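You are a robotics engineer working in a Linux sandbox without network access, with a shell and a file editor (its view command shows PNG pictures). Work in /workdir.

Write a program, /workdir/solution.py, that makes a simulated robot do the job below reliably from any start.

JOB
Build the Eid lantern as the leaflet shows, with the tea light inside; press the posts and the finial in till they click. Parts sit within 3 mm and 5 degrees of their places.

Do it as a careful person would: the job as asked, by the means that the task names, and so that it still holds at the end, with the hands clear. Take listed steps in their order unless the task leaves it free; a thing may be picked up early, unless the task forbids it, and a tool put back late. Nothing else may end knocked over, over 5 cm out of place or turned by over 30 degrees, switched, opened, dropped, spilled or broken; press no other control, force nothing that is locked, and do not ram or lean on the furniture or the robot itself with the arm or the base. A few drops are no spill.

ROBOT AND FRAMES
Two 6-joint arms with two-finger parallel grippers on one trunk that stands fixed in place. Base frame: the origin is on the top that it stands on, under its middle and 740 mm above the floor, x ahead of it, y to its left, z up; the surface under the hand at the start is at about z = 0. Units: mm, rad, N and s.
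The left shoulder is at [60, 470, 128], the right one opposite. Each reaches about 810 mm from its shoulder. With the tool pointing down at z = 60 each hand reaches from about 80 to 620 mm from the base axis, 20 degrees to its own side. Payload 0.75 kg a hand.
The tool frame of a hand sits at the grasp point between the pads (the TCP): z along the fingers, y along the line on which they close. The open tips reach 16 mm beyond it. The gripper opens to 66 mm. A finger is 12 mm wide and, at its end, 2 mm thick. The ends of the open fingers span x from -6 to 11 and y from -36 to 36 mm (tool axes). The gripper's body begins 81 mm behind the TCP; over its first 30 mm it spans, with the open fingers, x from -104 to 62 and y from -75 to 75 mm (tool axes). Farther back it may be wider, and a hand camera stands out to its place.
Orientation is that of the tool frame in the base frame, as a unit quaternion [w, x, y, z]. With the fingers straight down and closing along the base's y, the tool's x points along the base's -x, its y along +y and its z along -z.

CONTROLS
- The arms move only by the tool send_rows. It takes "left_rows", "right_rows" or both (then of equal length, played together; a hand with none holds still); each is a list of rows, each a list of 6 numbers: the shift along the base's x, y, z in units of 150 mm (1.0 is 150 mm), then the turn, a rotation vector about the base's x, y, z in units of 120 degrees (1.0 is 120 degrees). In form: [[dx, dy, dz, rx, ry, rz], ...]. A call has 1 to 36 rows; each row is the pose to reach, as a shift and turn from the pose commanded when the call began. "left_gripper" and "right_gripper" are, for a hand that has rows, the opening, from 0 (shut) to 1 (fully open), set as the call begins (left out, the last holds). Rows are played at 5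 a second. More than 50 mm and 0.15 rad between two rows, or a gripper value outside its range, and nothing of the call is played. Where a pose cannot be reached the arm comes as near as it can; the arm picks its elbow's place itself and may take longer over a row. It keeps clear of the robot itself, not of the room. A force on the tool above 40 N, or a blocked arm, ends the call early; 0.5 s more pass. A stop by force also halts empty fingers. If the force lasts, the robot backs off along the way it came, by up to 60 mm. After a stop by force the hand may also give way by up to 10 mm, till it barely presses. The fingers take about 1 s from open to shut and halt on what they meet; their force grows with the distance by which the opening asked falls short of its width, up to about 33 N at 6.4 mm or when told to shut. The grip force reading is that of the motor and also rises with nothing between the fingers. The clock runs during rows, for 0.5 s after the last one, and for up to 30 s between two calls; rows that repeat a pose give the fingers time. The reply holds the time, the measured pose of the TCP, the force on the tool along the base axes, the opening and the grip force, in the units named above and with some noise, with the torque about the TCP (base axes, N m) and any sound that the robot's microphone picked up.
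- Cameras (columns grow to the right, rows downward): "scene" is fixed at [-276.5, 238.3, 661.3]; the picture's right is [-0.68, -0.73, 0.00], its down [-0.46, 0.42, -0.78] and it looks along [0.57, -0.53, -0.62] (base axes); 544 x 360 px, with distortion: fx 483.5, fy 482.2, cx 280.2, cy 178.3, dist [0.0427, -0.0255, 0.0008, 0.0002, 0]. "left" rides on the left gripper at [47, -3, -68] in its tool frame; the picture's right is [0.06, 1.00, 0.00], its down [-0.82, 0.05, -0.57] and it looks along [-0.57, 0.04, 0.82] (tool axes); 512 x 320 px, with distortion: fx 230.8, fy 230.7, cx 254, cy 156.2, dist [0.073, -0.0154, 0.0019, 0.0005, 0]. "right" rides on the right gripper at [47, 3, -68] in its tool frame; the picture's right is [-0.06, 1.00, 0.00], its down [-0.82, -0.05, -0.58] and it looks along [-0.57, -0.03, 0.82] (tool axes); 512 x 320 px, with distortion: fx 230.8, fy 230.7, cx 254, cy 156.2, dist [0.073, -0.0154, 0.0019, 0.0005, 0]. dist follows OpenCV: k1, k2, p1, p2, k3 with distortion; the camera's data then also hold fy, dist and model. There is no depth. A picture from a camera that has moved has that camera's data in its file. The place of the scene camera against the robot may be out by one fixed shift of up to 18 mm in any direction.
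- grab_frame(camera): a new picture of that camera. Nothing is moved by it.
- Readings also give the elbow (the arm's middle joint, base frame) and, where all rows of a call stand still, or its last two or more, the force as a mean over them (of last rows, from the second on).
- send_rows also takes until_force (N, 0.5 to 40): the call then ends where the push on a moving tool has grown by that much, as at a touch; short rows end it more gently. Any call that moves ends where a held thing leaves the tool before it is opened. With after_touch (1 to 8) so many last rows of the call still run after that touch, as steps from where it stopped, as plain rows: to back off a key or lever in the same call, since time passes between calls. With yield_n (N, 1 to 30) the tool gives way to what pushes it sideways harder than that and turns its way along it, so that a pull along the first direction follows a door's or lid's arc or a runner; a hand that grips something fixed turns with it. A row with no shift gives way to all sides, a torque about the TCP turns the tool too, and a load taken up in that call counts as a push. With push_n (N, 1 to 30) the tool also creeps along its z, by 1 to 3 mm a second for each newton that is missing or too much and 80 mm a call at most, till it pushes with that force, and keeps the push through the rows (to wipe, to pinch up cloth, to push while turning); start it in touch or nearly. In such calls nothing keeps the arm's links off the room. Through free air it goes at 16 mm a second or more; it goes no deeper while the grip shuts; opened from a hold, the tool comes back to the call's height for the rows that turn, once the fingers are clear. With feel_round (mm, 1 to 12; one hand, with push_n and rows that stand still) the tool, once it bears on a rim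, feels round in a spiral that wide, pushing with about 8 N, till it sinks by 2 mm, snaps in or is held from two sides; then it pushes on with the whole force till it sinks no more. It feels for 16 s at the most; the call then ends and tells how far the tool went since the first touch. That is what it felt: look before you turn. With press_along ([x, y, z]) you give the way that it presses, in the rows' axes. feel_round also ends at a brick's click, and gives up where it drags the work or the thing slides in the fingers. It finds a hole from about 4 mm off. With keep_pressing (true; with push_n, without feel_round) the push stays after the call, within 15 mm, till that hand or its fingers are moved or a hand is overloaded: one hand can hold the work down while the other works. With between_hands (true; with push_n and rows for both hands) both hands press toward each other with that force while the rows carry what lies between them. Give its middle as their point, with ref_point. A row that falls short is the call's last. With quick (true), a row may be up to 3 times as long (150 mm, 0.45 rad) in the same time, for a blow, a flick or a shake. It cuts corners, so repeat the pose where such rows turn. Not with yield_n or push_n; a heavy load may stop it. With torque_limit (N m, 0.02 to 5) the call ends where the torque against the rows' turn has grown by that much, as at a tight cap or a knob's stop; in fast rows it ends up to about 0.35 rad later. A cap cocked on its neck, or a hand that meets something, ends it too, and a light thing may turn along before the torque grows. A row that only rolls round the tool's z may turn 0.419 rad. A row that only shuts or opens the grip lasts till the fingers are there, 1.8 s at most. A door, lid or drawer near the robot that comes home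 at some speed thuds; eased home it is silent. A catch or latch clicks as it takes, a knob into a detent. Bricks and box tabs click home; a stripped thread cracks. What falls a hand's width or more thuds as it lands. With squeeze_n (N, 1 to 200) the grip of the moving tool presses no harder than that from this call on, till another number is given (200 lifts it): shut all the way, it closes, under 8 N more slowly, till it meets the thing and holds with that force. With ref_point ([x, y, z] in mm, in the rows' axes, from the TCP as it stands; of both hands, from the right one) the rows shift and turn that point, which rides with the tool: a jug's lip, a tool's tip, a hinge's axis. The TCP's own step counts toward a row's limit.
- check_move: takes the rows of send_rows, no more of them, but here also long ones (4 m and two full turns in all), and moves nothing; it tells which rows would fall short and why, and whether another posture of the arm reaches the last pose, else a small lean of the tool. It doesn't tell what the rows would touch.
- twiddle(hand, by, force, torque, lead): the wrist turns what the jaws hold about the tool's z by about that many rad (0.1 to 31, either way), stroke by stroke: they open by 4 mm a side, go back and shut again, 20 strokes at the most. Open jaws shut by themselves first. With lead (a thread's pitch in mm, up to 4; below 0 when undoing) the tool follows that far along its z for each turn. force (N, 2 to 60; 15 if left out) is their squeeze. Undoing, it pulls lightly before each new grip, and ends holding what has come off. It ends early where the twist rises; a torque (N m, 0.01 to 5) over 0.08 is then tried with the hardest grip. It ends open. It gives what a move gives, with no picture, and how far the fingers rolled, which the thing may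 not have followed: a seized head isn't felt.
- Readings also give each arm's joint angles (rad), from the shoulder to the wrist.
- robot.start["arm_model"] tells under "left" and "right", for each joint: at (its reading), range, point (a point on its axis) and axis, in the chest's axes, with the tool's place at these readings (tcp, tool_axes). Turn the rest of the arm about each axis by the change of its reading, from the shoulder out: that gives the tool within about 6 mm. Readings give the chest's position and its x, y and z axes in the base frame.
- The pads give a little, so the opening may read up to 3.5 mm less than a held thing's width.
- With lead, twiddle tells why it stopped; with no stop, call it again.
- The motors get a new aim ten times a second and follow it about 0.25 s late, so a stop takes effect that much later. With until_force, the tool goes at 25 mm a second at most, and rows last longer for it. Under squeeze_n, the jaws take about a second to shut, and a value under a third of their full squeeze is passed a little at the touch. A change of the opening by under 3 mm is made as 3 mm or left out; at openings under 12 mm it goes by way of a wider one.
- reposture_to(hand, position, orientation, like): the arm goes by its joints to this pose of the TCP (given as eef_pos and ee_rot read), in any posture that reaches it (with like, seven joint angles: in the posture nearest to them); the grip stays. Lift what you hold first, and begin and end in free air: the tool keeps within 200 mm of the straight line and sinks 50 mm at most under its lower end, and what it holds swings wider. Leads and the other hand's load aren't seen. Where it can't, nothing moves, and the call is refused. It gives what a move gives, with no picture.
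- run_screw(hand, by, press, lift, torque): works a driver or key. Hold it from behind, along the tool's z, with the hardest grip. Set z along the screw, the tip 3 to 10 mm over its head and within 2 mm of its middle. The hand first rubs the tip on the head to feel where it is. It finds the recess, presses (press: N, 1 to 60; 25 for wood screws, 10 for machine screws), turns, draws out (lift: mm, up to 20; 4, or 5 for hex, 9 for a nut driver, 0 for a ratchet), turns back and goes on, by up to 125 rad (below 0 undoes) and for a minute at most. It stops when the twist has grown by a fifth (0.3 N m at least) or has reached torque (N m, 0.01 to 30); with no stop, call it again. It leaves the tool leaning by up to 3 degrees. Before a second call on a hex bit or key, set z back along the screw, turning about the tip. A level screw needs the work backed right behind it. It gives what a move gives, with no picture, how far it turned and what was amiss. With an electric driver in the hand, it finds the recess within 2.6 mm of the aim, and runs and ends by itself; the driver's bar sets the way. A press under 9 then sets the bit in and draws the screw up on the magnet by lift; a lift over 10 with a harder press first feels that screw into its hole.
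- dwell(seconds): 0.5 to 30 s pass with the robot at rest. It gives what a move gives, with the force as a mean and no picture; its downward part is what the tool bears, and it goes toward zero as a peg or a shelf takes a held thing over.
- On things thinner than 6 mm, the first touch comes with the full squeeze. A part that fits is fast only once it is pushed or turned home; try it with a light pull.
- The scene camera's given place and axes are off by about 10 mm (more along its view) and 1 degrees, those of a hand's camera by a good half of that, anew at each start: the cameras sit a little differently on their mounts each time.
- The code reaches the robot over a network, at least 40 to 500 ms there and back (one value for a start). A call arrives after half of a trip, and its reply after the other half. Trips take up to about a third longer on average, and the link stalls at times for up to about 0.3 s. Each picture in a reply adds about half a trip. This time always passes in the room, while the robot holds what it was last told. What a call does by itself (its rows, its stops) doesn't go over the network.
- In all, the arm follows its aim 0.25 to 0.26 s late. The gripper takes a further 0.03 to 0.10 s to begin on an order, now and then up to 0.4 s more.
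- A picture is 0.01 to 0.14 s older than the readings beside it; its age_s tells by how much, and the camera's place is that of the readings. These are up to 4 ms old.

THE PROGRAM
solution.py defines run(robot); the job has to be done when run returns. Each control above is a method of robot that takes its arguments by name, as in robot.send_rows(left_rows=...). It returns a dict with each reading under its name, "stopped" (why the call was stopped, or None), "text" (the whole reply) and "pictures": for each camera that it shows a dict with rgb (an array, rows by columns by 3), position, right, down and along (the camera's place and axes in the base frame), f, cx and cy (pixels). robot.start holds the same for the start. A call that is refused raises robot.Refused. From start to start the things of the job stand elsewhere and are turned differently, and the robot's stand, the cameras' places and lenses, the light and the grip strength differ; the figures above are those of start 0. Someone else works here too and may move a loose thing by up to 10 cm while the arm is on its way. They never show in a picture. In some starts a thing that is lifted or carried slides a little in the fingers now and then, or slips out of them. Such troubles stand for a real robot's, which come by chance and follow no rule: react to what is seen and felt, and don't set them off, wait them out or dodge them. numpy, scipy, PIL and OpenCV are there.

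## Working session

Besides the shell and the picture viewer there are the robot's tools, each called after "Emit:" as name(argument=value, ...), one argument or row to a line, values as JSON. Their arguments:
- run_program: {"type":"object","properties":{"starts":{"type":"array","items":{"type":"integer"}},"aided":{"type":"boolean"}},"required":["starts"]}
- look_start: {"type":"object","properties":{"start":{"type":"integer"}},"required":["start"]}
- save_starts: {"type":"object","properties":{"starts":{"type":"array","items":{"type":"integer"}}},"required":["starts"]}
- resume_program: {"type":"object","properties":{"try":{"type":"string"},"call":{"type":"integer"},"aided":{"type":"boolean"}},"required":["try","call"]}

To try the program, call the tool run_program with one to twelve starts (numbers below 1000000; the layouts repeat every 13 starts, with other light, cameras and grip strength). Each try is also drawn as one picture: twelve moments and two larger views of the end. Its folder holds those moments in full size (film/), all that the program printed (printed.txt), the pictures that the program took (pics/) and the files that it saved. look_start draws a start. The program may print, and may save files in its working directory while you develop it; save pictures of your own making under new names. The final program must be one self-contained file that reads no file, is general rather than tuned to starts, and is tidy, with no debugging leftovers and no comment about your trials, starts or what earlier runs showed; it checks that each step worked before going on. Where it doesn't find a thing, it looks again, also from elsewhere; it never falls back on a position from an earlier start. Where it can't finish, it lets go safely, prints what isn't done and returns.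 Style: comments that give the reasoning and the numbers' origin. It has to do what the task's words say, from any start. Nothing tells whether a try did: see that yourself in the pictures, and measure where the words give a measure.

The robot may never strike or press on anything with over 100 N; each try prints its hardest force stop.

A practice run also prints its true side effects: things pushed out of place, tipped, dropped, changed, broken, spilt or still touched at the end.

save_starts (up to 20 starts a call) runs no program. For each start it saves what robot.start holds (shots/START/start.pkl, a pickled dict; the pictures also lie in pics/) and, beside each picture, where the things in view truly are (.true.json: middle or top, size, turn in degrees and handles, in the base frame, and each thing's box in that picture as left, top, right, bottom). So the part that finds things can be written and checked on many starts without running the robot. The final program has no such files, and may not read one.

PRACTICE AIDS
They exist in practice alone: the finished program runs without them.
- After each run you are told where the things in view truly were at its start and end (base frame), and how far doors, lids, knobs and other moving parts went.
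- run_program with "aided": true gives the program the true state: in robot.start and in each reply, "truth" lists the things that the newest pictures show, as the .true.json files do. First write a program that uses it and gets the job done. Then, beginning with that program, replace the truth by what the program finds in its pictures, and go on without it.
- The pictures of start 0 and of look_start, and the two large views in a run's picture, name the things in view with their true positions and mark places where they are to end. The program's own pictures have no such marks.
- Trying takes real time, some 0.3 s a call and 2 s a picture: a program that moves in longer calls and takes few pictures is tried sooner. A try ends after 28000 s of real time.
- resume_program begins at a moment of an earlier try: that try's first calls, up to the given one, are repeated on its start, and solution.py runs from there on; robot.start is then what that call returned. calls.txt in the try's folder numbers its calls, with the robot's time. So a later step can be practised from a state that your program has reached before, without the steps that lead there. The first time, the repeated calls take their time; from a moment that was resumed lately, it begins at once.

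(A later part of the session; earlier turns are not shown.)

View /tmp/s.png

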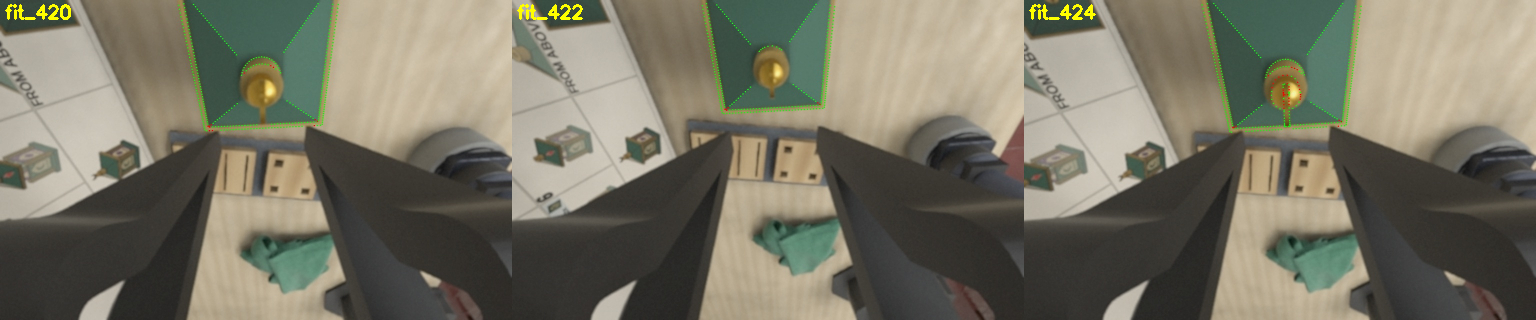

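```bash
cd /workdir && wc -l src/*.py && cat build.sh && cat x_all.py && cat src/a_head.py src/b_vision.py
```

```text
   79 src/a_head.py
  364 src/b_vision.py
  144 src/c_shapes.py
  310 src/d_arm.py
  154 src/e_world.py
  273 src/f_eyes.py
  528 src/g_job.py
 1852 total
#!/bin/bash
# build.sh [experiment file]: with a file, a development build; without, the final program
cd /workdir
if [ -n "$1" ]; then cat src/*.py devhooks.py "$@" > solution.py; else cat src/*.py > solution.py; fi
python3 -m py_compile solution.py && wc -l solution.py
def run(robot):
    J=begin(robot)
    try:
        J.survey(); J.plan(); checkpoint(J,'survey')
        for n,(step,part,grip) in enumerate(J.steps()):
            J.do(step,part,grip); checkpoint(J,'%02d'%n)
    except Exception as e:
        log(traceback.format_exc()); print('FAILED',repr(e))
import itertools

import cv2
import numpy as np
from scipy.spatial import ConvexHull
from scipy.spatial.transform import Rotation


# ---------------------------------------------------------------- rigid motions (4 x 4, mm and rad)

X, Y, Z = np.eye(3)
DEG = np.pi / 180
QUARTERS = np.arange(4) * 90 * DEG
HALVES = QUARTERS[::2]
ALL_ROUND = np.arange(24) * 15 * DEG


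def pose(R=None, p=(0, 0, 0)):
    T = np.eye(4)
    if R is not None:
        T[:3, :3] = R
    T[:3, 3] = p
    return T


def shift(x=0.0, y=0.0, z=0.0):
    return pose(p=(x, y, z))


def turn(rotvec):
    return pose(cv2.Rodrigues(np.array(rotvec, float))[0])


def flat(x, y, yaw, z=0.0):
    """An upright pose."""
    return shift(x, y, z) @ turn(Z * yaw)


def nudge(v):
    """The pose for six numbers: a shift and a rotation vector."""
    return pose(turn(v[3:6])[:3, :3], v[:3])


def six(T):
    return np.r_[T[:3, 3], Rotation.from_matrix(T[:3, :3]).as_rotvec()]


def inv(T):
    return pose(T[:3, :3].T, -T[:3, :3].T @ T[:3, 3])


def apply(T, points):
    return np.asarray(points, float) @ T[:3, :3].T + T[:3, 3]


def unit(v):
    return v / np.maximum(np.linalg.norm(v, axis=-1, keepdims=True), 1e-12)


def wrap(angle, period=2 * np.pi):
    return (angle + period / 2) % period - period / 2


def yaw_of(T):
    return np.arctan2(T[1, 0] - T[0, 1], T[0, 0] + T[1, 1])


def tilt_of(T):
    return np.arccos(np.clip(T[2, 2], -1, 1))


def gap(A, B):
    """The shift and the rotation vector, in the outer frame's axes, that take pose A to pose B."""
    return np.r_[B[:3, 3] - A[:3, 3], Rotation.from_matrix(B[:3, :3] @ A[:3, :3].T).as_rotvec()]


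def moved(T, v):
    """The reverse of gap()."""
    return pose(turn(v[3:])[:3, :3] @ T[:3, :3], T[:3, 3] + v[:3])


# ---------------------------------------------------------------- pictures and colours

# Colours as (log R/G, log B/G) in a picture balanced on the table top, with how far they stray
# between light and shade. Hue survives shading far better than brightness does.
TABLE_HUE = np.array([0.10, -0.215])
COLOURS = {
    "gold": ((0.25, -0.85), (0.13, 0.27)),
    "green": ((-0.52, -0.20), (0.20, 0.16)),
    "purple": ((0.42, 0.70), (0.20, 0.28)),
    "felt": ((-0.07, 0.13), (0.07, 0.11)),
    "wood": ((0.25, -0.33), (0.10, 0.15)),
    "white": ((0.01, -0.04), (0.045, 0.075)),
    "card": ((0.06, -0.13), (0.10, 0.14)),
    "black": ((0.01, -0.02), (0.15, 0.2)),
    "any": ((0.0, 0.0), (1e3, 1e3)),
}
COLOUR_NAMES = list(COLOURS)
ANY, BLACK, CARD = (COLOUR_NAMES.index(n) for n in ("any", "black", "card"))
HUE_MEAN = np.array([COLOURS[n][0] for n in COLOUR_NAMES])
HUE_SPREAD = np.array([COLOURS[n][1] for n in COLOUR_NAMES])


def hue(rgb):
    """Log colour ratios; the offset of 4 grey levels keeps the grain of dark pixels from ruling."""
    logs = np.log(rgb + 4.0)
    return np.stack([logs[..., 0] - logs[..., 1], logs[..., 2] - logs[..., 1]], -1)


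def likeness(rgb, colour):
    """0 to 1: how well pixels fit a colour (an index, or an array of them that broadcasts)."""
    like = np.exp(-0.5 * (((hue(rgb) - HUE_MEAN[colour]) / HUE_SPREAD[colour]) ** 2).sum(-1))
    dark, light = np.clip((95 - rgb.max(-1)) / 35, 0, 1), np.clip((rgb.max(-1) - 40) / 30, 0, 1)
    return like * np.where(colour == BLACK, dark, np.where(colour == CARD, light, 1))


def table_gains(pictures):
    """Channel gains that give the table top, the commonest bright warm hue, its standard colour."""
    pixels = np.vstack([cv2.blur(rgb, (5, 5))[:110:3, ::3].reshape(-1, 3) for rgb in pictures]).astype(float)
    hues = hue(pixels)
    near = (pixels[:, 1] > 80) & (np.abs(hues - TABLE_HUE) < (0.17, 0.15)).all(1)
    if near.sum() < 200:
        return np.ones(3)
    centre = np.median(hues[near], 0)
    for _ in range(6):
        inner = near & (np.abs(hues - centre) < 0.06).all(1)
        if inner.sum() > 50:
            centre = hues[inner].mean(0)
    red, blue = np.exp(TABLE_HUE - centre)
    return np.array([red, 1, blue]) * np.clip(150 / np.median(pixels[near, 1]), 0.7, 1.4)


class Picture:
    """One picture with its lens. `read` is the camera's pose as the robot gives it."""

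    def __init__(self, data, gains=1.0):
        self.rgb = (data["rgb"] * gains).astype(np.float32)
        self.size = np.array(self.rgb.shape[1::-1])
        self.focal = np.array([data["f"], data.get("fy", data["f"])])
        self.centre = np.array([data["cx"], data["cy"]])
        self.dist = np.array(data.get("dist", np.zeros(5)), float)
        axes = np.array([data["right"], data["down"], data["along"]]).T
        self.read = pose(Rotation.from_matrix(axes).as_matrix(), data["position"])
        self._maps = {}

    def project(self, points):
        """Camera-frame points to pixels. Far outside the view the lens polynomial is held still."""
        xy = points[..., :2] / np.maximum(points[..., 2:], 1.0)
        x, y = xy[..., 0], xy[..., 1]
        r2 = np.minimum(x * x + y * y, 2.5)
        k1, k2, p1, p2, k3 = self.dist
        radial = 1 + r2 * (k1 + r2 * (k2 + r2 * k3))
        xs, ys = np.clip(x, -2, 2), np.clip(y, -2, 2)
        bent = np.stack([x * radial + 2 * p1 * xs * ys + p2 * (r2 + 2 * xs * xs),
                         y * radial + p1 * (r2 + 2 * ys * ys) + 2 * p2 * xs * ys], -1)
        return bent * self.focal + self.centre

    def rays(self, pixels):
        """Pixels to camera-frame directions with z = 1."""
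        K = np.array([[self.focal[0], 0, self.centre[0]], [0, self.focal[1], self.centre[1]], [0, 0, 1]])
        xy = cv2.undistortPoints(np.array(pixels, float).reshape(-1, 1, 2), K, self.dist)[:, 0]
        return np.c_[xy, np.ones(len(xy))]

    def inside(self, pixels, margin=0):
        return ((pixels >= margin) & (pixels <= self.size - 1 - margin)).all(-1)

    def sample(self, pixels, image=None):
        image = self.rgb if image is None else image
        grid = pixels.reshape(pixels.shape[0], -1, 2).astype(np.float32)
        out = cv2.remap(image, grid, None, cv2.INTER_LINEAR, borderMode=cv2.BORDER_REPLICATE)
        return out.reshape(pixels.shape[:-1] + image.shape[2:])

    def map(self, colour):
        """The likeness of every pixel to a named colour."""
        if colour not in self._maps:
            smooth = cv2.GaussianBlur(self.rgb, (0, 0), 0.8)
            # Grey has the hue of white, but is darker than the table (150) even where white is shaded.
            bright = np.clip((smooth[..., 1] - 80) / 50, 0, 1) if colour == "white" else 1
            self._maps[colour] = (bright * likeness(smooth, COLOUR_NAMES.index(colour))).astype(np.float32)
        return self._maps[colour]


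# ---------------------------------------------------------------- shapes: edges to look for, solids that hide

class Shape:
    """A rigid thing. Each edge has two sides, each a face's (normal, way across the face, colour).

    `rest` is how it lies on a level top, and it looks the same when turned there by `repeats`.
    Its edges are looked at every `step` px, and it counts as seen where `least_share` of them are."""

    def __init__(self, least_share=0.5, step=3.0):
        self.least_share, self.step = least_share, step
        self.edges, self.solids, self.corners, self.patches = [], [], np.zeros((0, 3)), []
        self.rest, self.repeats = np.eye(4), 2 * np.pi
        self._table = self._cloud = None

    def solid(self, points):
        """A convex block that hides what lies behind it."""
        points = np.array(points, float)
        self.solids.append((np.unique(ConvexHull(points).equations.round(4), axis=0), points))
        self.corners = np.vstack([self.corners, points])
        return self

    def mesh(self, faces, creases=False):
        """Edges from (corners, colour) faces, anticlockwise from outside. An edge between two faces of one
        colour counts only as an outline, unless it is sharp and `creases` says that shading shows it."""
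        sides = {}
        for corners, colour in faces:
            corners = np.array(corners, float)
            normal = unit(np.cross(corners - corners[0], np.roll(corners, -1, 0) - corners[0]).sum(0))
            for a, b in zip(corners, np.roll(corners, -1, 0)):
                key = tuple(sorted([tuple(a.round(3)), tuple(b.round(3))]))
                way = unit(np.cross(normal, b - a))
                sides.setdefault(key, []).append((normal, way * ((corners - a) @ way).max(), colour))
        for (a, b), both in sides.items():
            if len(both) == 2 and a != b:
                shaded = creases and both[0][0] @ both[1][0] < 0.85
                self.edges.append((a, b, both[0], both[1], shaded or both[0][2] != both[1][2]))
        return self

    def stack(self, rings, colours, hides=True, creases=False):
        """A body through rings of corners, from the bottom up. `colours` names the bottom, each band
        and the top; a bottom or top named None is left open, so that its rim is not looked for."""
        rings = [np.array(r, float) for r in rings]
        faces = [(rings[0][::-1], colours[0]), (rings[-1], colours[-1])]
        for low, high, colour in zip(rings, rings[1:], colours[1:]):
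            n = len(low)
            faces += [([low[i], low[(i + 1) % n], high[(i + 1) % n], high[i]], colour) for i in range(n)]
            if hides and abs(high - low)[:, 2].max() > 0:
                self.solid(np.vstack([low, high]))
        return self.mesh([f for f in faces if f[1]], creases)

    def line(self, a, b, normal, way, colour, other="any"):
        """A border on a flat face: `colour` lies on the side that `way` points to."""
        normal, way = np.array(normal, float), 10 * unit(np.array(way, float))
        self.edges.append((a, b, (normal, way, colour), (normal, -way, other), True))
        return self

    def patch(self, colour, points, weight=1.0):
        """Level points that show this colour from above as it rests; with a weight below 0, that do not."""
        self.patches.append((colour, np.array(points, float), weight))
        return self

    def lying(self, repeats, rest=None):
        self.repeats, self.rest = repeats, self.rest if rest is None else rest
        return self

    def table(self):
        if self._table is None:
            t = {"a": [e[0] for e in self.edges], "b": [e[1] for e in self.edges],
                 "normal": [(e[2][0], e[3][0]) for e in self.edges],
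                 "way": [(e[2][1], e[3][1]) for e in self.edges],
                 "colour": [[COLOUR_NAMES.index(side[2]) for side in e[2:4]] for e in self.edges],
                 "crease": [e[4] for e in self.edges]}
            self._table = {k: np.array(v) for k, v in t.items()}
        return self._table

    def cloud(self):
        """Points some 7 mm apart on all edges and level tops, which stand for the shape as an obstacle."""
        if self._cloud is None:
            points = [border(e[:2], 7) for e in self.edges]
            for planes, corners in self.solids:
                (x0, y0, _), (x1, y1, z) = corners.min(0), corners.max(0)
                top = np.array([(x, y, z) for x in np.arange(x0, x1, 7) for y in np.arange(y0, y1, 7)])
                points.append(top[(top @ planes[:, :3].T + planes[:, 3]).max(1) < 0.1])
            points = np.vstack(points)
            self._cloud = points[np.unique(np.round(points / 4), axis=0, return_index=True)[1]]
        return self._cloud

    def distance(self, points):
        """How near points (own frame) come to the solids; too little near corners, never too much."""
        return min((points @ planes[:, :3].T + planes[:, 3]).max(1).min(initial=99) for planes, _ in self.solids)

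    def hides(self, eye, points, margin):
        """Which points (own frame) lie behind this shape, grown by `margin` mm, as seen from `eye`."""
        hidden = np.zeros(len(points), bool)
        ray = points - eye
        for planes, _ in self.solids:
            height = planes[:, :3] @ eye + planes[:, 3] - margin
            rate = ray @ planes[:, :3].T
            t = -height / np.where(np.abs(rate) < 1e-9, 1e-9, rate)
            enter = np.where(rate < 0, t, 0).max(1)
            hidden |= enter < np.where(rate >= 0, t, 1).min(1).clip(max=1)
        return hidden


def square(half, z, half_y=None, at=(0, 0)):
    half_y = half if half_y is None else half_y
    return [(at[0] + sx * half, at[1] + sy * half_y, z) for sx, sy in ((-1, -1), (1, -1), (1, 1), (-1, 1))]


def circle(radius, z, n=24):
    angles = np.arange(n) * 2 * np.pi / n
    radius *= 1 + (1 - np.cos(np.pi / n)) / 2  # corners outside by as much as the flats are inside
    return np.c_[radius * np.cos(angles), radius * np.sin(angles), np.full(n, float(z))]


def border(corners, step=9.0):
    """Points along the sides of a polygon."""
    corners = np.array(corners, float)
    return np.vstack([np.linspace(a, b, int(np.linalg.norm(b - a) / step) + 1, endpoint=False)
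                      for a, b in zip(corners, np.roll(corners, -1, 0))])


class Marks:
    """Points on the edges of one shape that show in one picture."""

    def __init__(self, picture, shape, T, others):
        t = shape.table()
        eye = inv(T)[:3, 3]
        sight = unit(eye - (t["a"] + t["b"]) / 2)
        facing = np.einsum("ejk,ek->ej", t["normal"], sight)
        shows = facing > 0
        both = shows.all(1)
        edge = np.flatnonzero(shows.any(1) & (~both | t["crease"]))
        ends = picture.project(apply(T, np.stack([t["a"][edge], t["b"][edge]])))
        count = np.clip(np.linalg.norm(ends[1] - ends[0], axis=1) / shape.step + 0.5, 1, 70).astype(int)
        # Only a card's corners tell where it is within its own plane, so each of them counts six times.
        corner = (t["colour"][edge] == CARD).all(1)
        along = [[0.5] * 6 if c else (np.arange(n) + 0.5) / n for n, c in zip(count, corner)]
        edge, along = np.repeat(edge, [len(a) for a in along]), np.concatenate(along or [[]])[:, None]
        side = np.where(both, 0, shows[:, 1])[edge]
        points = t["a"][edge] * (1 - along) + t["b"][edge] * along
        seen = apply(T, points)
        pixel = picture.project(seen)
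        tangent = unit(picture.project(apply(T, points + 0.1 * unit(t["b"] - t["a"])[edge])) - pixel)
        normal = tangent[:, ::-1] * (1, -1)
        widths = [((picture.project(apply(T, points + 0.01 * t["way"][edge, k])) - pixel) * normal).sum(1) * 100
                  for k in (side, 1 - side)]
        normal *= np.where(widths[0] > 0, -1, 1)[:, None]
        keep = (seen[:, 2] > 15) & picture.inside(pixel, 3) & ~shape.hides(eye, points, -0.25)
        # An edge is left out within 3 px of a nearer thing, whose own outline would be taken for it.
        for other, U in others:
            if keep.any():
                to_other = inv(U)
                depth = max(np.linalg.norm(apply(U, other.corners), axis=1).min(), 40)
                nearer = seen[keep] - 4 * unit(seen[keep])
                keep[keep] = ~other.hides(to_other[:3, 3], apply(to_other, nearer), 3 * depth / picture.focal[0])
        inner, outer = t["colour"][edge, side], np.where(both[edge], t["colour"][edge, 1], ANY)
        # A side's colour is taken 2 px from the edge, but in the middle of a card's narrow rim (in half
        # pixels). The face of a card that is seen edge-on has no colour of its own to go by.
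        depth = [np.where(c == CARD, np.abs(w).round().clip(2, 4), 4) for c, w in zip((inner, outer), widths)]
        if (t["colour"] == CARD).any():
            inner, outer = (np.where((c != CARD) & (np.abs(w) < 9), ANY, c) for c, w in zip((inner, outer), widths))
            keep &= (inner != ANY) | (outer != ANY)
        self.picture, self.points, self.pixel = picture, points[keep], pixel[keep]
        self.normal, self.inner, self.outer = normal[keep], inner[keep], outer[keep]
        self.depth = [d[keep, None].astype(int) for d in depth]

    def search(self, reach):
        """Along each mark's normal, rate every half pixel as a step from its inner to its outer colour."""
        self.steps = np.arange(-reach - 2, reach + 2.01, 0.5)
        if not len(self.points):
            self.rating = self.peak = np.zeros((0, len(self.steps) - 8))
            self.steps = self.steps[4:-4]
            return self
        line = self.pixel[:, None] + self.steps[None, :, None] * self.normal[:, None]
        aside = (self.normal[:, ::-1] * (1, -1))[:, None]
        profile = sum(self.picture.sample(line + k * aside) for k in (-1, 0, 1)) / 3
        slope = np.linalg.norm(profile[:, 3:] + profile[:, 2:-1] - profile[:, 1:-2] - profile[:, :-3], axis=2)
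        slope = (slope[:, 1:] + slope[:, :-1]) / 4
        before, here, after = slope[:, 1:-3], slope[:, 2:-2], slope[:, 3:-1]
        rows, at = np.arange(len(profile))[:, None], np.arange(4, profile.shape[1] - 4)
        near, far = profile[rows, at - self.depth[0]], profile[rows, at + self.depth[1]]
        inner, outer = self.inner[:, None], self.outer[:, None]
        fits = np.sqrt(likeness(near, inner) * likeness(far, outer))
        ends = np.where(inner == ANY, likeness(near, outer), likeness(far, inner))
        ends = np.where(inner == outer, 1, 1 - np.where(inner == CARD, 0.6, 0.8) * ends)
        self.steps = self.steps[4:-4]
        # 8 grey levels per pixel is well above the grain and below the faintest real edge.
        self.rating = here ** 2 / (here ** 2 + 8.0 ** 2) * fits * ends * self.picture.inside(line[:, 4:-4], 2)
        self.rating *= (here >= before) & (here > after)
        self.peak = self.steps + 0.25 * (after - before) / np.maximum(2 * here - before - after, 1e-6)
        return self

    def offsets(self, T):
        return ((self.picture.project(apply(T, self.points)) - self.pixel) * self.normal).sum(1)

    def choose(self, T, width):
        """For each mark the best rated step near where pose T puts it: how far off it is, and its weight."""
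        if not len(self.points):
            return np.zeros(0), np.zeros(0)
        miss = self.peak - self.offsets(T)[:, None]
        weight = self.rating / (1 + (miss / width) ** 2) ** 2
        best = np.arange(len(miss)), weight.argmax(1)
        return miss[best], weight[best]


class Fit:
    """Moves parameters till the edges of shapes lie on the edges in pictures.

    `scene(x)` lists (picture, shape, pose in the camera's frame, whether to fit it); things in one
    picture hide each other. `cov` says how far the parameters may lie from 0. Each item's edges are
    sought as far off as that allows, `reach` px at the most, and then ever nearer. After the fit,
    `count[i]` is the number of item i's marks, `found[i]` the share of them with a matching edge, and
    `quality[i]` a finer measure, from 0 to 1, of how strong those edges are and how well they are met.
    """

    PIXEL_SIGMA = 0.6  # generous, since the errors of neighbouring marks are not independent

    def __init__(self, scene, cov, start=None, reach=20.0):
        self.x = np.zeros(len(cov)) if start is None else np.array(start, float)
        self.items, stiff = scene(self.x), np.linalg.inv(cov)
        deltas = np.minimum(np.diag(cov) ** 0.5 * 0.01, 1e-3)
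        for last_round in range(9, -1, -1):
            self.marks = {i: Marks(pic, shape, T, [(o[1], o[2]) for j, o in enumerate(self.items)
                                                   if j != i and o[0] is pic and o[1].solids])
                          for i, (pic, shape, T, wanted) in enumerate(self.items) if wanted}
            slopes = self._slopes(scene, deltas)
            doubts = {i: np.sqrt(((s @ cov) * s).sum(1).max(initial=0)) for i, s in slopes.items()}
            reaches = {i: np.ceil(np.clip(3 * doubt, 2, reach)) for i, doubt in doubts.items()}
            for i, m in self.marks.items():
                m.search(reaches[i])
            slopes = np.vstack(list(slopes.values()))
            sigma = np.concatenate([np.full(len(m.points), max(self.PIXEL_SIGMA, 0.15 * reaches[i]))
                                    for i, m in self.marks.items()])
            for narrowing in (0.8, 0.6, 0.45, 0.35):
                chosen = [m.choose(self.items[i][2], max(narrowing * reaches[i], 0.8)) for i, m in self.marks.items()]
                miss, weight = (np.concatenate(c) for c in zip(*chosen))
                weighted = slopes.T * weight / sigma ** 2
                self.cov = np.linalg.inv(weighted @ slopes + stiff)
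                self.x = self.x + self.cov @ (weighted @ miss - stiff @ self.x)
                self.items = scene(self.x)
            if max(reaches.values()) <= 2 or not last_round:
                break
            reach = max(np.floor(0.55 * max(reaches.values())), 2)
        self.surprise = np.sqrt(self.x @ stiff @ self.x)
        self.count = {i: len(m.points) for i, m in self.marks.items()}
        self.found = {i: (m.choose(self.items[i][2], 1.5)[1] > 0.15).sum() / max(self.count[i], 1)
                      for i, m in self.marks.items()}
        self.quality = {i: m.choose(self.items[i][2], 0.7)[1].sum() / max(self.count[i], 1)
                        for i, m in self.marks.items()}

    def _slopes(self, scene, deltas):
        """For each item, how far its marks move across their edges for a unit of each parameter."""
        now = {i: m.offsets(self.items[i][2]) for i, m in self.marks.items()}
        slopes = {i: np.zeros((len(offsets), len(deltas))) for i, offsets in now.items()}
        for k, delta in enumerate(np.diag(deltas)):
            items = scene(self.x + delta)
            for i, m in self.marks.items():
                if np.abs(items[i][2] - self.items[i][2]).max() > 1e-11:
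                    slopes[i][:, k] = (m.offsets(items[i][2]) - now[i]) / deltas[k]
        return slopes
```

```bash
cd /workdir && cat src/c_shapes.py src/d_arm.py
```

```text
# ---------------------------------------------------------------- the things (mm, measured in close-up pictures)

def finger_shape(side):
    """One finger in the tool frame, with its tip's inner face on y = 0: a wedge and its wide root."""
    def points(*p):
        return np.array(p, float) * (1, side, 1)
    near, far, outer = points((9.1, -0.2, 12.9), (-0.8, -0.2, 12.9), (9.1, 1.6, 12.9))
    outer_back, far_back = points((18.6, 22.6, -35), (-18.3, 4.7, -35))
    shape = Shape().line(outer, outer_back, (1, 0, -0.3), -side * Y, "black")
    shape.line(far, far_back, (0, -side, -0.3), X, "black").line(near, far, (0, -side, -0.3), -Z, "black")
    shape.solid(points((9, 0, 12.8), (-0.7, 0, 12.8), (9, 1.5, 12.8), (-0.7, 1.5, 12.8),
                       (19.5, 5.3, -40), (19.5, 24.6, -40), (-30, 8.3, -68), (-30, 34, -68)))
    return shape.solid(points(*[(x, y, z) for x, z in ((19.5, -40), (25, -44), (27, -54), (22, -66), (0, -66))
                                for y in (6, 27)]))


FINGERS = [(side, finger_shape(side)) for side in (1, -1)]
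FINGERTIP = np.array([4.2, 0, 12.9])
# The gripper's body as the task gives it, a wider part behind it up to the wrist, and the camera.
HAND = (Shape().solid(square(83, -81, 75, (-21, 0)) + square(83, -111, 75, (-21, 0)))
        .solid(square(90, -111, 80, (-20, 0)) + square(60, -230, 60))
        .solid(square(25, -52, 25, (50, 0)) + square(25, -111, 25, (50, 0))))


def fingers_in(picture, camera_in_tool, opening, wanted=False):
    return [(picture, shape, inv(camera_in_tool) @ shift(y=side * opening / 2), wanted) for side, shape in FINGERS]


def find_mount(pictures, nominal):
    """The camera's true place on the hand, from the outline of the fully open fingers."""
    def scene(x):
        return [item for p in pictures for item in fingers_in(p, nominal @ nudge(x), 66.0, True)]
    cov = np.diag(np.square([4, 4, 9] + [0.5 * DEG] * 3))
    fits = [Fit(scene, cov, [0, 0, ahead, 0, 0, 0], 30) for ahead in (0, -14, 14)]
    best = max(fits, key=lambda f: min(f.found.values()))
    return nominal @ nudge(best.x), min(best.found.values())


BASE_TOP, BOARD_TOP = 18.0, 8.0
SOCKETS = [shift(42 * sx, 42 * sy, BASE_TOP) for sx, sy in ((1, 1), (1, -1), (-1, 1), (-1, -1))]
POST_LENGTH, PEG_LENGTH = 100.0, 12.0
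POST_TOP = BASE_TOP + POST_LENGTH
PANEL_WIDTH, PANEL_HEIGHT, PANEL_THICKNESS = 75.0, 97.0, 2.0
TEA_LIGHT_HEIGHT, RING_HEIGHT = 16.0, 4.0
COLLAR_TOP, EAVE_DEPTH, FINIAL_PEG = 62.0, 7.0, 9.8
RACK_DEPTH = 13.0
RACK_POSTS = [shift(x, y, 21) for y in (-40, -95) for x in (28, -28)]
RACK_PANELS = [shift(0, y, 8) for y in (12, 46, 80, 114)]


def base_shape():
    shape = Shape().stack([square(57, 0), square(57, BASE_TOP)], [None, "green", "green"])
    for socket in SOCKETS:
        mouth = apply(socket, square(7.1, 0))
        for a, b in zip(mouth, np.roll(mouth, -1, 0)):
            shape.line(a, b, Z, np.cross(unit(b - a), Z), "green")
    top = BASE_TOP + RING_HEIGHT
    ring = [circle(23.1, BASE_TOP), circle(23.1, top), circle(19.8, top), circle(19.8, BASE_TOP)]
    shape.stack(ring, [None, "gold", "gold", "gold", None], hides=False)
    shape.patch("green", np.vstack([border(square(52, BASE_TOP)), circle(31, BASE_TOP)]))
    shape.patch("green", border(square(66, BASE_TOP / 2)), -1)
    return shape.patch("gold", circle(21.5, top), 0.7).patch("gold", circle(8, top), -0.5).lying(90 * DEG)


def post_shape():
    """16 mm square with a groove 3 wide and 4 deep in each face; the origin is at its shoulder."""
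    face = np.array([(7.9, -7.9, 0), (7.9, -1.5, 0), (4, -1.5, 0), (4, 1.5, 0), (7.9, 1.5, 0)])
    outline = np.vstack([apply(turn(Z * k * np.pi / 2), face) for k in range(4)])
    shape = Shape().stack([outline, outline + POST_LENGTH * Z], ["gold"] * 3, hides=False)
    for half, at in [(4, (0, 0))] + [(3.2, (4.7 * sx, 4.7 * sy)) for sx in (1, -1) for sy in (1, -1)]:
        shape.solid(square(half, 0, at=at) + square(half, POST_LENGTH, at=at))
    return shape.solid(square(6.5, -PEG_LENGTH) + square(6.5, 0))


def rack_shape():
    """A felt board with two wooden blocks, one for the posts and one for the panels."""
    shape = Shape().stack([square(62.5, z, 135) for z in (0, 7.7)], [None, "wood", "felt"])
    blocks = [(44.8, (0, -67.5)), (63.9, (0, 63))]
    for half, at in blocks:
        shape.stack([square(45.9, z, half, at) for z in (7.7, 21)], ["wood"] * 3)
    shape.patch("felt", np.vstack([border(square(55, 7.7, 129)), border(square(40, 7.7, 8, (0, -122)))]))
    shape.patch("felt", border(square(71, 4, 143)), -1)
    shape.patch("felt", np.vstack([border(square(36, 21, half - 9, at)) for half, at in blocks]), -1)
    return shape.patch("gold", np.vstack([apply(at, square(4, 50)) for at in RACK_POSTS]), 0.3)


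def board_shape():
    """The felt board on which the small parts came, with a wooden holder."""
    shape = Shape(0.4).stack([square(75, z, 115) for z in (0, BOARD_TOP)], [None, "wood", "felt"])
    shape.stack([square(17.5, z, at=(40, -85)) for z in (BOARD_TOP, 20)], ["wood"] * 3)
    shape.patch("felt", border(square(69, BOARD_TOP, 109))).patch("felt", border(square(83, 4, 123)), -1)
    return shape.patch("felt", border(square(10, 20, at=(40, -85))), -0.3)


def panel_shape(colour):
    """Printed on both faces (x across, z up from its foot), with white cut edges."""
    low, high = (square(PANEL_WIDTH / 2, z, PANEL_THICKNESS / 2) for z in (0, PANEL_HEIGHT))
    walls = [([low[i], low[(i + 1) % 4], high[(i + 1) % 4], high[i]], ("card" if i % 2 else colour))
             for i in range(4)]
    return Shape(0.3, 7.0).mesh(walls + [(low[::-1], "card"), (high, "card")], True).solid(low + high)


def tea_light_shape():
    top = TEA_LIGHT_HEIGHT
    shape = Shape().stack([circle(19, 0), circle(19, top)], ["white"] * 3, creases=True)
    flame = [circle(r, z, 12) for r, z in ((2.5, top), (4.4, 22), (4.2, 27), (0.7, 35.7))]
    shape.stack(flame, [None, "gold", "gold", "gold", None])
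    shape.patch("white", np.vstack([circle(11, top), circle(15, top)])).patch("white", circle(29, top / 2), -1)
    return shape.patch("gold", circle(1.5, 25, 4), 0.3).lying(0)


def roof_shape():
    """A green pyramid with a gold collar round the finial's hole. Its gold eave fits over the posts
    like a lid, with 1.5 mm of play."""
    shape = Shape().stack([square(57, 0), square(57, 11), square(53.1, 11), square(15.5, 42.5)],
                          [None, "gold", "gold", "green", None], creases=True)
    collar = [circle(14.1, 42.5), circle(14.1, COLLAR_TOP), circle(4.2, COLLAR_TOP), circle(4.2, 52)]
    shape.stack(collar, ["green", "gold", "gold", "any", None], hides=False, creases=True)
    shape.solid(np.vstack(collar[:2]))
    shape.patch("gold", circle(9, COLLAR_TOP)).patch("gold", border(square(55, 11)), 0.5)
    return shape.patch("green", border(square(46, 17))).patch("green", border(square(64, 11)), -1).lying(90 * DEG)


def finial_shape():
    """A round-tipped peg under a barrel, and on it a crescent in the x-z plane; the origin is at its shoulder."""
    profile = ((1.5, -9.8), (3.2, -8.4), (4, -6), (4, 0), (9, 0), (9, 13.5), (3, 16.5))
    shape = Shape().stack([circle(r, z, 20) for r, z in profile], ["gold"] * 7 + [None])
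    outer = [(11.7 * np.sin(a), 28 - 11.7 * np.cos(a)) for a in np.linspace(-126, 126, 17) * DEG]
    inner = [(9 * np.sin(a), 32.8 - 9 * np.cos(a)) for a in np.linspace(-103, 103, 17) * DEG]
    # Each ring is one cut across the crescent, from horn to horn.
    cuts = [[(xo, -1.5, zo), (xo, 1.5, zo), (xi, 1.5, zi), (xi, -1.5, zi)] for (xo, zo), (xi, zi) in zip(outer, inner)]
    shape.stack(cuts, ["gold"] * 18)
    # It lies with its crescent level, toward +x and 2 degrees down.
    shape.patch("gold", [(x, y, 13) for x in (2, 7, 12) for y in (-5, 0, 5)] + [(19, y, 10) for y in (-4, 0, 4)])
    shape.patch("gold", [(x, y, 10) for x in (-5, 24, 29) for y in ((0,) if x < 0 else (-9.5, 9.5))], 0.3)
    shape.patch("gold", border(square(32, 8, 18, (12, 0))), -1.5)
    return shape.lying(2 * np.pi, pose(np.array([Y, Z, X]).T, (0, 0, 9.4)) @ turn(X * 2 * DEG))


BASE, POST, RACK, TEA_LIGHT = base_shape(), post_shape(), rack_shape(), tea_light_shape()
BOARD, ROOF, FINIAL = board_shape(), roof_shape(), finial_shape()
PANELS = {colour: panel_shape(colour) for colour in ("purple", "green")}


# ---------------------------------------------------------------- the arm

class Trouble(Exception):
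    """A step did not work; the text says what was seen or felt."""


class Lost(Exception):
    """A part has left the fingers, or is not seen where it was put."""


    """A thing is not found from any view, so there is no use in trying on."""


def about_z(angle):
    c, s = np.cos(angle), np.sin(angle)
    return np.array([[c, -s, 0], [s, c, 0], [0, 0, 1]])


def about_y(angle):
    c, s = np.cos(angle), np.sin(angle)
    return np.array([[c, 0, s], [0, 1, 0], [-s, 0, c]])


def aimed(heading, lean=0.0, roll=0.0):
    """Fingers down, the camera looking toward `heading`; `lean` swings the tips that way, `roll` sideways."""
    return pose(about_z(heading)) @ turn(X * roll) @ pose(about_y(np.pi - lean))


def eased(rows):
    """Shares of a way for about that many full-speed rows, starting and ending gently."""
    n = int(np.ceil(rows))
    weights = np.ones(max(n, 1)) if n < 3 else np.r_[0.3, 0.7, np.ones(n - 2), 0.7, 0.3]
    return np.cumsum(weights) / weights.sum()


class Arm:
    """One arm: waist, shoulder, elbow, forearm roll, wrist pitch and wrist roll, all 0 when it points up.

    Poses handed in and out are true ones: the readings corrected by `errors`, which the pictures teach.
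    """

    # A joint comes to rest off its aim by droop and by friction against the way it came, each with a
    # part that grows with the joint's load. These are first guesses (rad); every free move refines them.
    LAG = np.array([[0, -6, 0, 0], [3, 3, 13, -13], [0, 0, 9, -7], [-1, -2, 0, 0], [2, -3, 0, 0], [0, -4, 0, 0]]) * 1e-3
    LAG_SPREAD = np.array([3, 3, 5, 4]) * 1e-3
    LAG_SCATTER = 2.5e-3
    # N m per rad, from pressing on the table.
    STIFFNESS = np.array([43, 265, 227, 78, 37, 10.4])
    # Joint zero errors (6), sag of joints 2 to 5 under their load (4), the hand's seat (6).
    ERROR_SPREAD = np.r_[0.2 * DEG, [1.5 * DEG] * 2, [3 * DEG] * 3, [0.6 * DEG] * 4, 1.5, 1.5, 2.5, [0.3 * DEG] * 3]

    def __init__(self, robot, side):
        self.robot, self.side = robot, side
        model = robot.start["arm_model"][side]
        _, shoulder, _, elbow, _, wrist, _ = np.array(model["point"])
        self.shoulder = shoulder + robot.start["chest position"]
        self.upper, self.fore = np.linalg.norm(elbow - shoulder), np.linalg.norm(wrist - elbow)
        self.hand = np.linalg.norm(model["tcp"] - wrist)
        outward = unit((wrist - shoulder) * (1, 1, 0))
        self.crook = np.arctan2((elbow - shoulder) @ outward, (elbow - shoulder)[2]) - model["at"][1]
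        # Kept 0.08 rad off the stops, and off the straight elbow, where the arm loses its way out.
        self.limits = np.delete(model["range"], 2, 0) + (0.08, -0.08)
        self.limits[2, 0] = 0.5
        self.errors = np.zeros(len(self.ERROR_SPREAD))
        self.lag, self.lag_cov = self.LAG.copy(), np.tile(np.diag(self.LAG_SPREAD ** 2), (6, 1, 1))
        self.way = np.zeros(6)
        self._take(robot.start)
        self.aim = self.q.copy()
        self.gains, self.mount, self._mounts = 1.0, None, []
        self.clicks, self.stopped, self.holding = 0, None, 0

    # ---- kinematics

    def frames(self, q):
        """The read pose of the tool, the joints' axes and a point on each."""
        waist = about_z(q[0])
        elbow = self.shoulder + waist @ about_y(q[1] + self.crook)[:, 2] * self.upper
        forearm = waist @ about_y(q[1] + q[2])
        wrist = elbow + forearm[:, 2] * self.fore
        rolled = forearm @ about_z(q[3])
        R = rolled @ about_y(q[4]) @ about_z(q[5])
        axes = np.array([Z, waist[:, 1], waist[:, 1], forearm[:, 2], rolled[:, 1], R[:, 2]])
        points = np.array([self.shoulder, self.shoulder, elbow, wrist, wrist, wrist])
        return pose(R, wrist + R[:, 2] * self.hand), axes, points

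    def load(self, q):
        """The weight's torque on each joint, as the lever of the hand's middle over 300 mm."""
        T, axes, points = self.frames(q)
        arms = T[:3, 3] - 100 * T[:3, 2] - points
        return (axes[:, 1] * arms[:, 0] - axes[:, 0] * arms[:, 1]) / 300 * (0, 1, 1, 1, 1, 0)

    def inverse(self, T):
        """The joints for a read pose, with the wrist bent the way that it is; None if out of reach."""
        x, y, z = T[:3, 3] - T[:3, 2] * self.hand - self.shoulder
        span, a, b = np.linalg.norm((x, y, z)), self.upper, self.fore
        if not abs(a - b) < span < a + b:
            return None
        waist, slant = np.arctan2(y, x), np.arctan2(np.hypot(x, y), z)
        shoulder = slant - np.arccos((a * a + span * span - b * b) / (2 * a * span)) - self.crook
        forearm = slant + np.arccos((b * b + span * span - a * a) / (2 * b * span))
        W = (about_z(waist) @ about_y(forearm)).T @ T[:3, :3]
        s = self.bend
        return np.array([waist, shoulder, forearm - shoulder, np.arctan2(s * W[1, 2], s * W[0, 2]),
                         s * tilt_of(W), np.arctan2(s * W[2, 1], -s * W[2, 0])])

    def tool(self, q=None, errors=None):
        """The true pose of the tool."""
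        q, errors = self.q if q is None else q, self.errors if errors is None else errors
        return self.frames(q + errors[:6] + np.r_[0, errors[6:10], 0] * self.load(q))[0] @ nudge(errors[10:])

    def joints_for(self, T, near=None):
        """The readings at which the tool is truly at T; None if the arm can't get there."""
        q = self.q if near is None else near
        for _ in range(4):
            q = self.inverse(T @ inv(self.tool(q)) @ self.frames(q)[0])
            if q is None:
                return None
        # With the wrist nearly straight, its two rolling joints would have to swing wildly.
        return q if ((q > self.limits[:, 0]) & (q < self.limits[:, 1])).all() and abs(q[4]) > 0.3 else None

    # ---- moving

    def _take(self, reply):
        w, x, y, z = reply[self.side + "_ee_rot"]
        self.read = pose(Rotation.from_quat([x, y, z, w]).as_matrix(), reply[self.side + "_eef_pos"])
        self.bend = np.copysign(1, reply[self.side + "_joint angles"][5])
        self.q = self.inverse(self.read)
        self.opening = reply[self.side + "_opening"]
        self.force = np.array(reply.get(self.side + "_mean force", reply[self.side + "_ft_force"]))

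    def wake(self):
        """Rows count from the commanded pose, which no reading tells; one absolute move makes it known.
        Where that is refused, the aims stay off by the joints' first lag, and the lag learns it."""
        T = shift(z=10) @ self.read
        x, y, z, w = Rotation.from_matrix(T[:3, :3]).as_quat()
        try:
            self._take(self.robot.reposture_to(hand=self.side, position=T[:3, 3].tolist(), orientation=[w, x, y, z]))
        except self.robot.Refused:
            return
        self.aim = self.inverse(T)

    def send(self, aims, opening=None, **options):
        """Play joint aims as rows. Returns False if the robot ended the call early."""
        if opening is not None:
            options[self.side + "_gripper"] = float(np.clip(opening / 66, 0, 1))
            self.holding = 0
        aims = self._filled(aims)
        for first in range(0, len(aims), 36):
            begin, chunk = self.frames(self.aim)[0], aims[first:first + 36]
            rows = [(gap(begin, self.frames(aim)[0]) / np.repeat([150, 120 * DEG], 3)).tolist() for aim in chunk]
            try:
                reply = self.robot.send_rows(**{self.side + "_rows": rows}, **options)
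            except self.robot.Refused as refusal:
                raise Trouble(f"a move was refused ({refusal})")
            self._take(reply)
            heard = reply["text"].partition("heard")[2]
            self.clicks += heard.count("snap") + heard.count("click") - heard.count("pop")
            self.stopped = reply["stopped"] or ("out of reach" if "out of reach" in reply["text"] else None)
            self.aim = np.array(chunk[-1])
            if self.stopped:
                self.aim, self.way = self.q.copy(), np.zeros(6)
            if self.opening < self.holding / 3:
                self.holding = 0
                raise Lost("the part has left the fingers")
            if self.stopped:
                return False
        return True

    def _filled(self, aims):
        """Put rows in between where two aims are farther apart than a row may be (50 mm, 0.15 rad)."""
        rows, last = [], self.aim
        for aim in aims:
            step = gap(self.frames(last)[0], self.frames(aim)[0])
            n = int(max(np.linalg.norm(step[:3]) / 46, np.linalg.norm(step[3:]) / 0.14, abs(aim - last).max() / 0.2)) + 1
            rows += [last + (aim - last) * k / n for k in range(1, n + 1)]
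            last = aim
        return rows

    def _terms(self, q, way):
        load = self.load(q)
        return np.c_[np.ones(6), way, load, way * abs(load)]

    def lag_at(self, q, way):
        return (self.lag * self._terms(q, way)).sum(1)

    def follow(self, path, opening=None, free=True):
        """Lead the joints through `path`, each aim ahead by what that joint needs in its direction."""
        aims, last, way, run = [], self.q, self.way.copy(), np.zeros(6)
        for q in path:
            # A joint is turned round only for 1.5 mrad or more; less is lost in the scatter.
            going = (np.abs(q - last) > 1.5e-3) | ((q - last) * way > 0)
            now = np.where(going, np.sign(q - last), way)
            run = np.where(now == way, run, 0) + going * np.abs(q - last)
            way, last = now, np.where(going, q, last)
            aims.append(last - self.lag_at(last, way))
        self.way = way
        if not self.send(aims + aims[-1:], opening):
            return False
        terms = self._terms(self.q, way)
        surprise = self.q - self.aim - self.lag_at(self.q, way)
        for j in np.flatnonzero((run > 0.015) & (np.abs(surprise) < 0.02) & free):
            gain = self.lag_cov[j] @ terms[j] / (terms[j] @ self.lag_cov[j] @ terms[j] + self.LAG_SCATTER ** 2)
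            self.lag[j] += gain * surprise[j]
            self.lag_cov[j] += 0.002 * np.diag(self.LAG_SPREAD ** 2) - np.outer(gain, terms[j] @ self.lag_cov[j])
        return True

    def arc_to(self, goal, speed=45.0, start=None):
        """The joints along a way to the joints `goal`, all turning at once, at up to `speed` mm a row."""
        start = self.q if start is None else start
        probe = [self.frames(start + (goal - start) * s)[0] for s in np.linspace(0, 1, 9)]
        steps = np.array([gap(a, b) for a, b in zip(probe, probe[1:])])
        shifts, turns = np.linalg.norm(steps[:, :3], axis=1), np.linalg.norm(steps[:, 3:], axis=1)
        return [start + (goal - start) * s for s in eased(8 * max(shifts.max() / speed, turns.max() / 0.135))]

    def line_to(self, T, speed=20.0, start=None):
        """The joints along a straight way to T; None if the arm can't keep to it."""
        path = [self.q if start is None else start]
        here = self.tool(path[0])
        step = gap(here, T)
        for s in eased(max(np.linalg.norm(step[:3]) / speed, np.linalg.norm(step[3:]) / 0.1)):
            path.append(self.joints_for(moved(here, step * s), path[-1]))
            if path[-1] is None:
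                return None
        return path[1:]

    def straight(self, T, speed=20.0, opening=None, free=True):
        path = self.line_to(T, speed)
        if path is None:
            raise Trouble(f"the hand cannot reach {T[:3, 3].round()}")
        return self.follow(path, opening, free)

    def inch(self, down, aside=(0, 0), rows=1):
        """A small step down, and as far aside as shoulder and elbow can go without turning round.

        Turns of the commanded pose arrive in lumps of about 10 mrad and a joint that turns round is
        uncertain by a millimetre, while a plain shift with loaded joints is followed to 0.4 mm."""
        command = self.frames(self.aim)[0]
        outward = about_z(self.q[0])[:, 0]
        across = np.cross(Z, outward)
        aside = np.r_[aside, 0]

        def change(step):
            return self.inverse(shift(*step) @ command) - self.aim
        sinking, reaching = change(-Z * down)[1:3], change(outward * (aside @ outward))[1:3]
        share = min([1.0] + [-0.9 * s / r for s, r in zip(sinking, reaching) if s * r < 0])
        step = -Z * down + outward * (aside @ outward) * share
        sideways = aside @ across
        if abs(sideways) > 0.25:
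            way = self.way.copy()
            way[0] = np.sign(sideways)
            slack = abs(self.q - self.aim - self.lag_at(self.q, way))[0] if way[0] != self.way[0] else 0
            radius = (command[:3, 3] - self.shoulder) @ outward
            step, self.way = step + across * (sideways + 0.8 * way[0] * slack * radius), way
        return self.send([self.aim + change(step * k / rows) for k in range(1, rows + 1)] + [self.aim + change(step)])

    def funnel(self, point, goal, step=3.0, give=2.5):
        """Sink till `point` (tool frame) is at `goal`, steering on the way; returns whether it got there.

        Free steps come out a quarter short at worst, and their force varies by 3 N. So it counts as held up
        once the force has grown by 7 N, or by 2 N with the steps short by `give` mm more."""
        missing, behind, least = goal - apply(self.tool(), point), 0, self.force[2]
        for _ in range(int(-missing[2] / (0.75 * step)) + 5):
            down = min(step, -missing[2])
            if down < 0.6:
                return True
            if not self.inch(down, 0.9 * missing[:2], 1 + int(down / 5)):
                break
            before, missing = missing[2], goal - apply(self.tool(), point)
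            behind, least = max(behind + 0.75 * down - (missing[2] - before), 0), min(least, self.force[2])
            if self.force[2] - least > (2 if behind > give else 7):
                break
        return False

    def push(self, point, newtons):
        """Press straight down through `point` (tool frame). A shift of the command would also push
        sideways, so each joint is aimed past its reading by just the torque that the force needs."""
        _, axes, points = self.frames(self.q)
        torque = np.cross(axes, apply(self.read, point) - points) @ (-Z * newtons) / 1000
        self.way = np.where(np.abs(torque) > 0.05 * newtons, np.sign(torque), 0)
        aim = self.q - self.lag_at(self.q, self.way) + torque / self.STIFFNESS
        return self.send([(self.aim + aim) / 2, aim, aim, aim])

    def relax(self, ramp=2):
        """Take the force off without moving: each aim goes to the middle of its joint's slack."""
        self.way = np.zeros(6)
        aim = self.q - self.lag_at(self.q, self.way)
        return self.send(list(np.linspace(self.aim, aim, ramp + 1)[1:]) + [aim])

    def grip(self, opening):
        """The fingers take a second from open to shut, and may begin half a second late."""
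        self.send([self.aim] * (3 + int(5 * abs(opening - self.opening) / 66)), opening)
        self.holding = 0 if opening else self.opening

    # ---- seeing

    def look(self):
        """A picture from this hand, with the joints at which it was taken."""
        picture = Picture(self.robot.grab_frame(camera=self.side)["pictures"][self.side], self.gains)
        # The camera's pose is given with more digits than the tool's, so it tells the joints better.
        self._mounts.append(six(inv(self.read) @ picture.read))
        self.nominal_mount = nudge(np.mean(self._mounts, 0))
        self.q = picture.q = self.inverse(picture.read @ inv(self.nominal_mount))
        picture.opening = self.opening
        return picture

    def camera(self, picture, errors=None):
        return self.tool(picture.q, errors) @ self.mount
```

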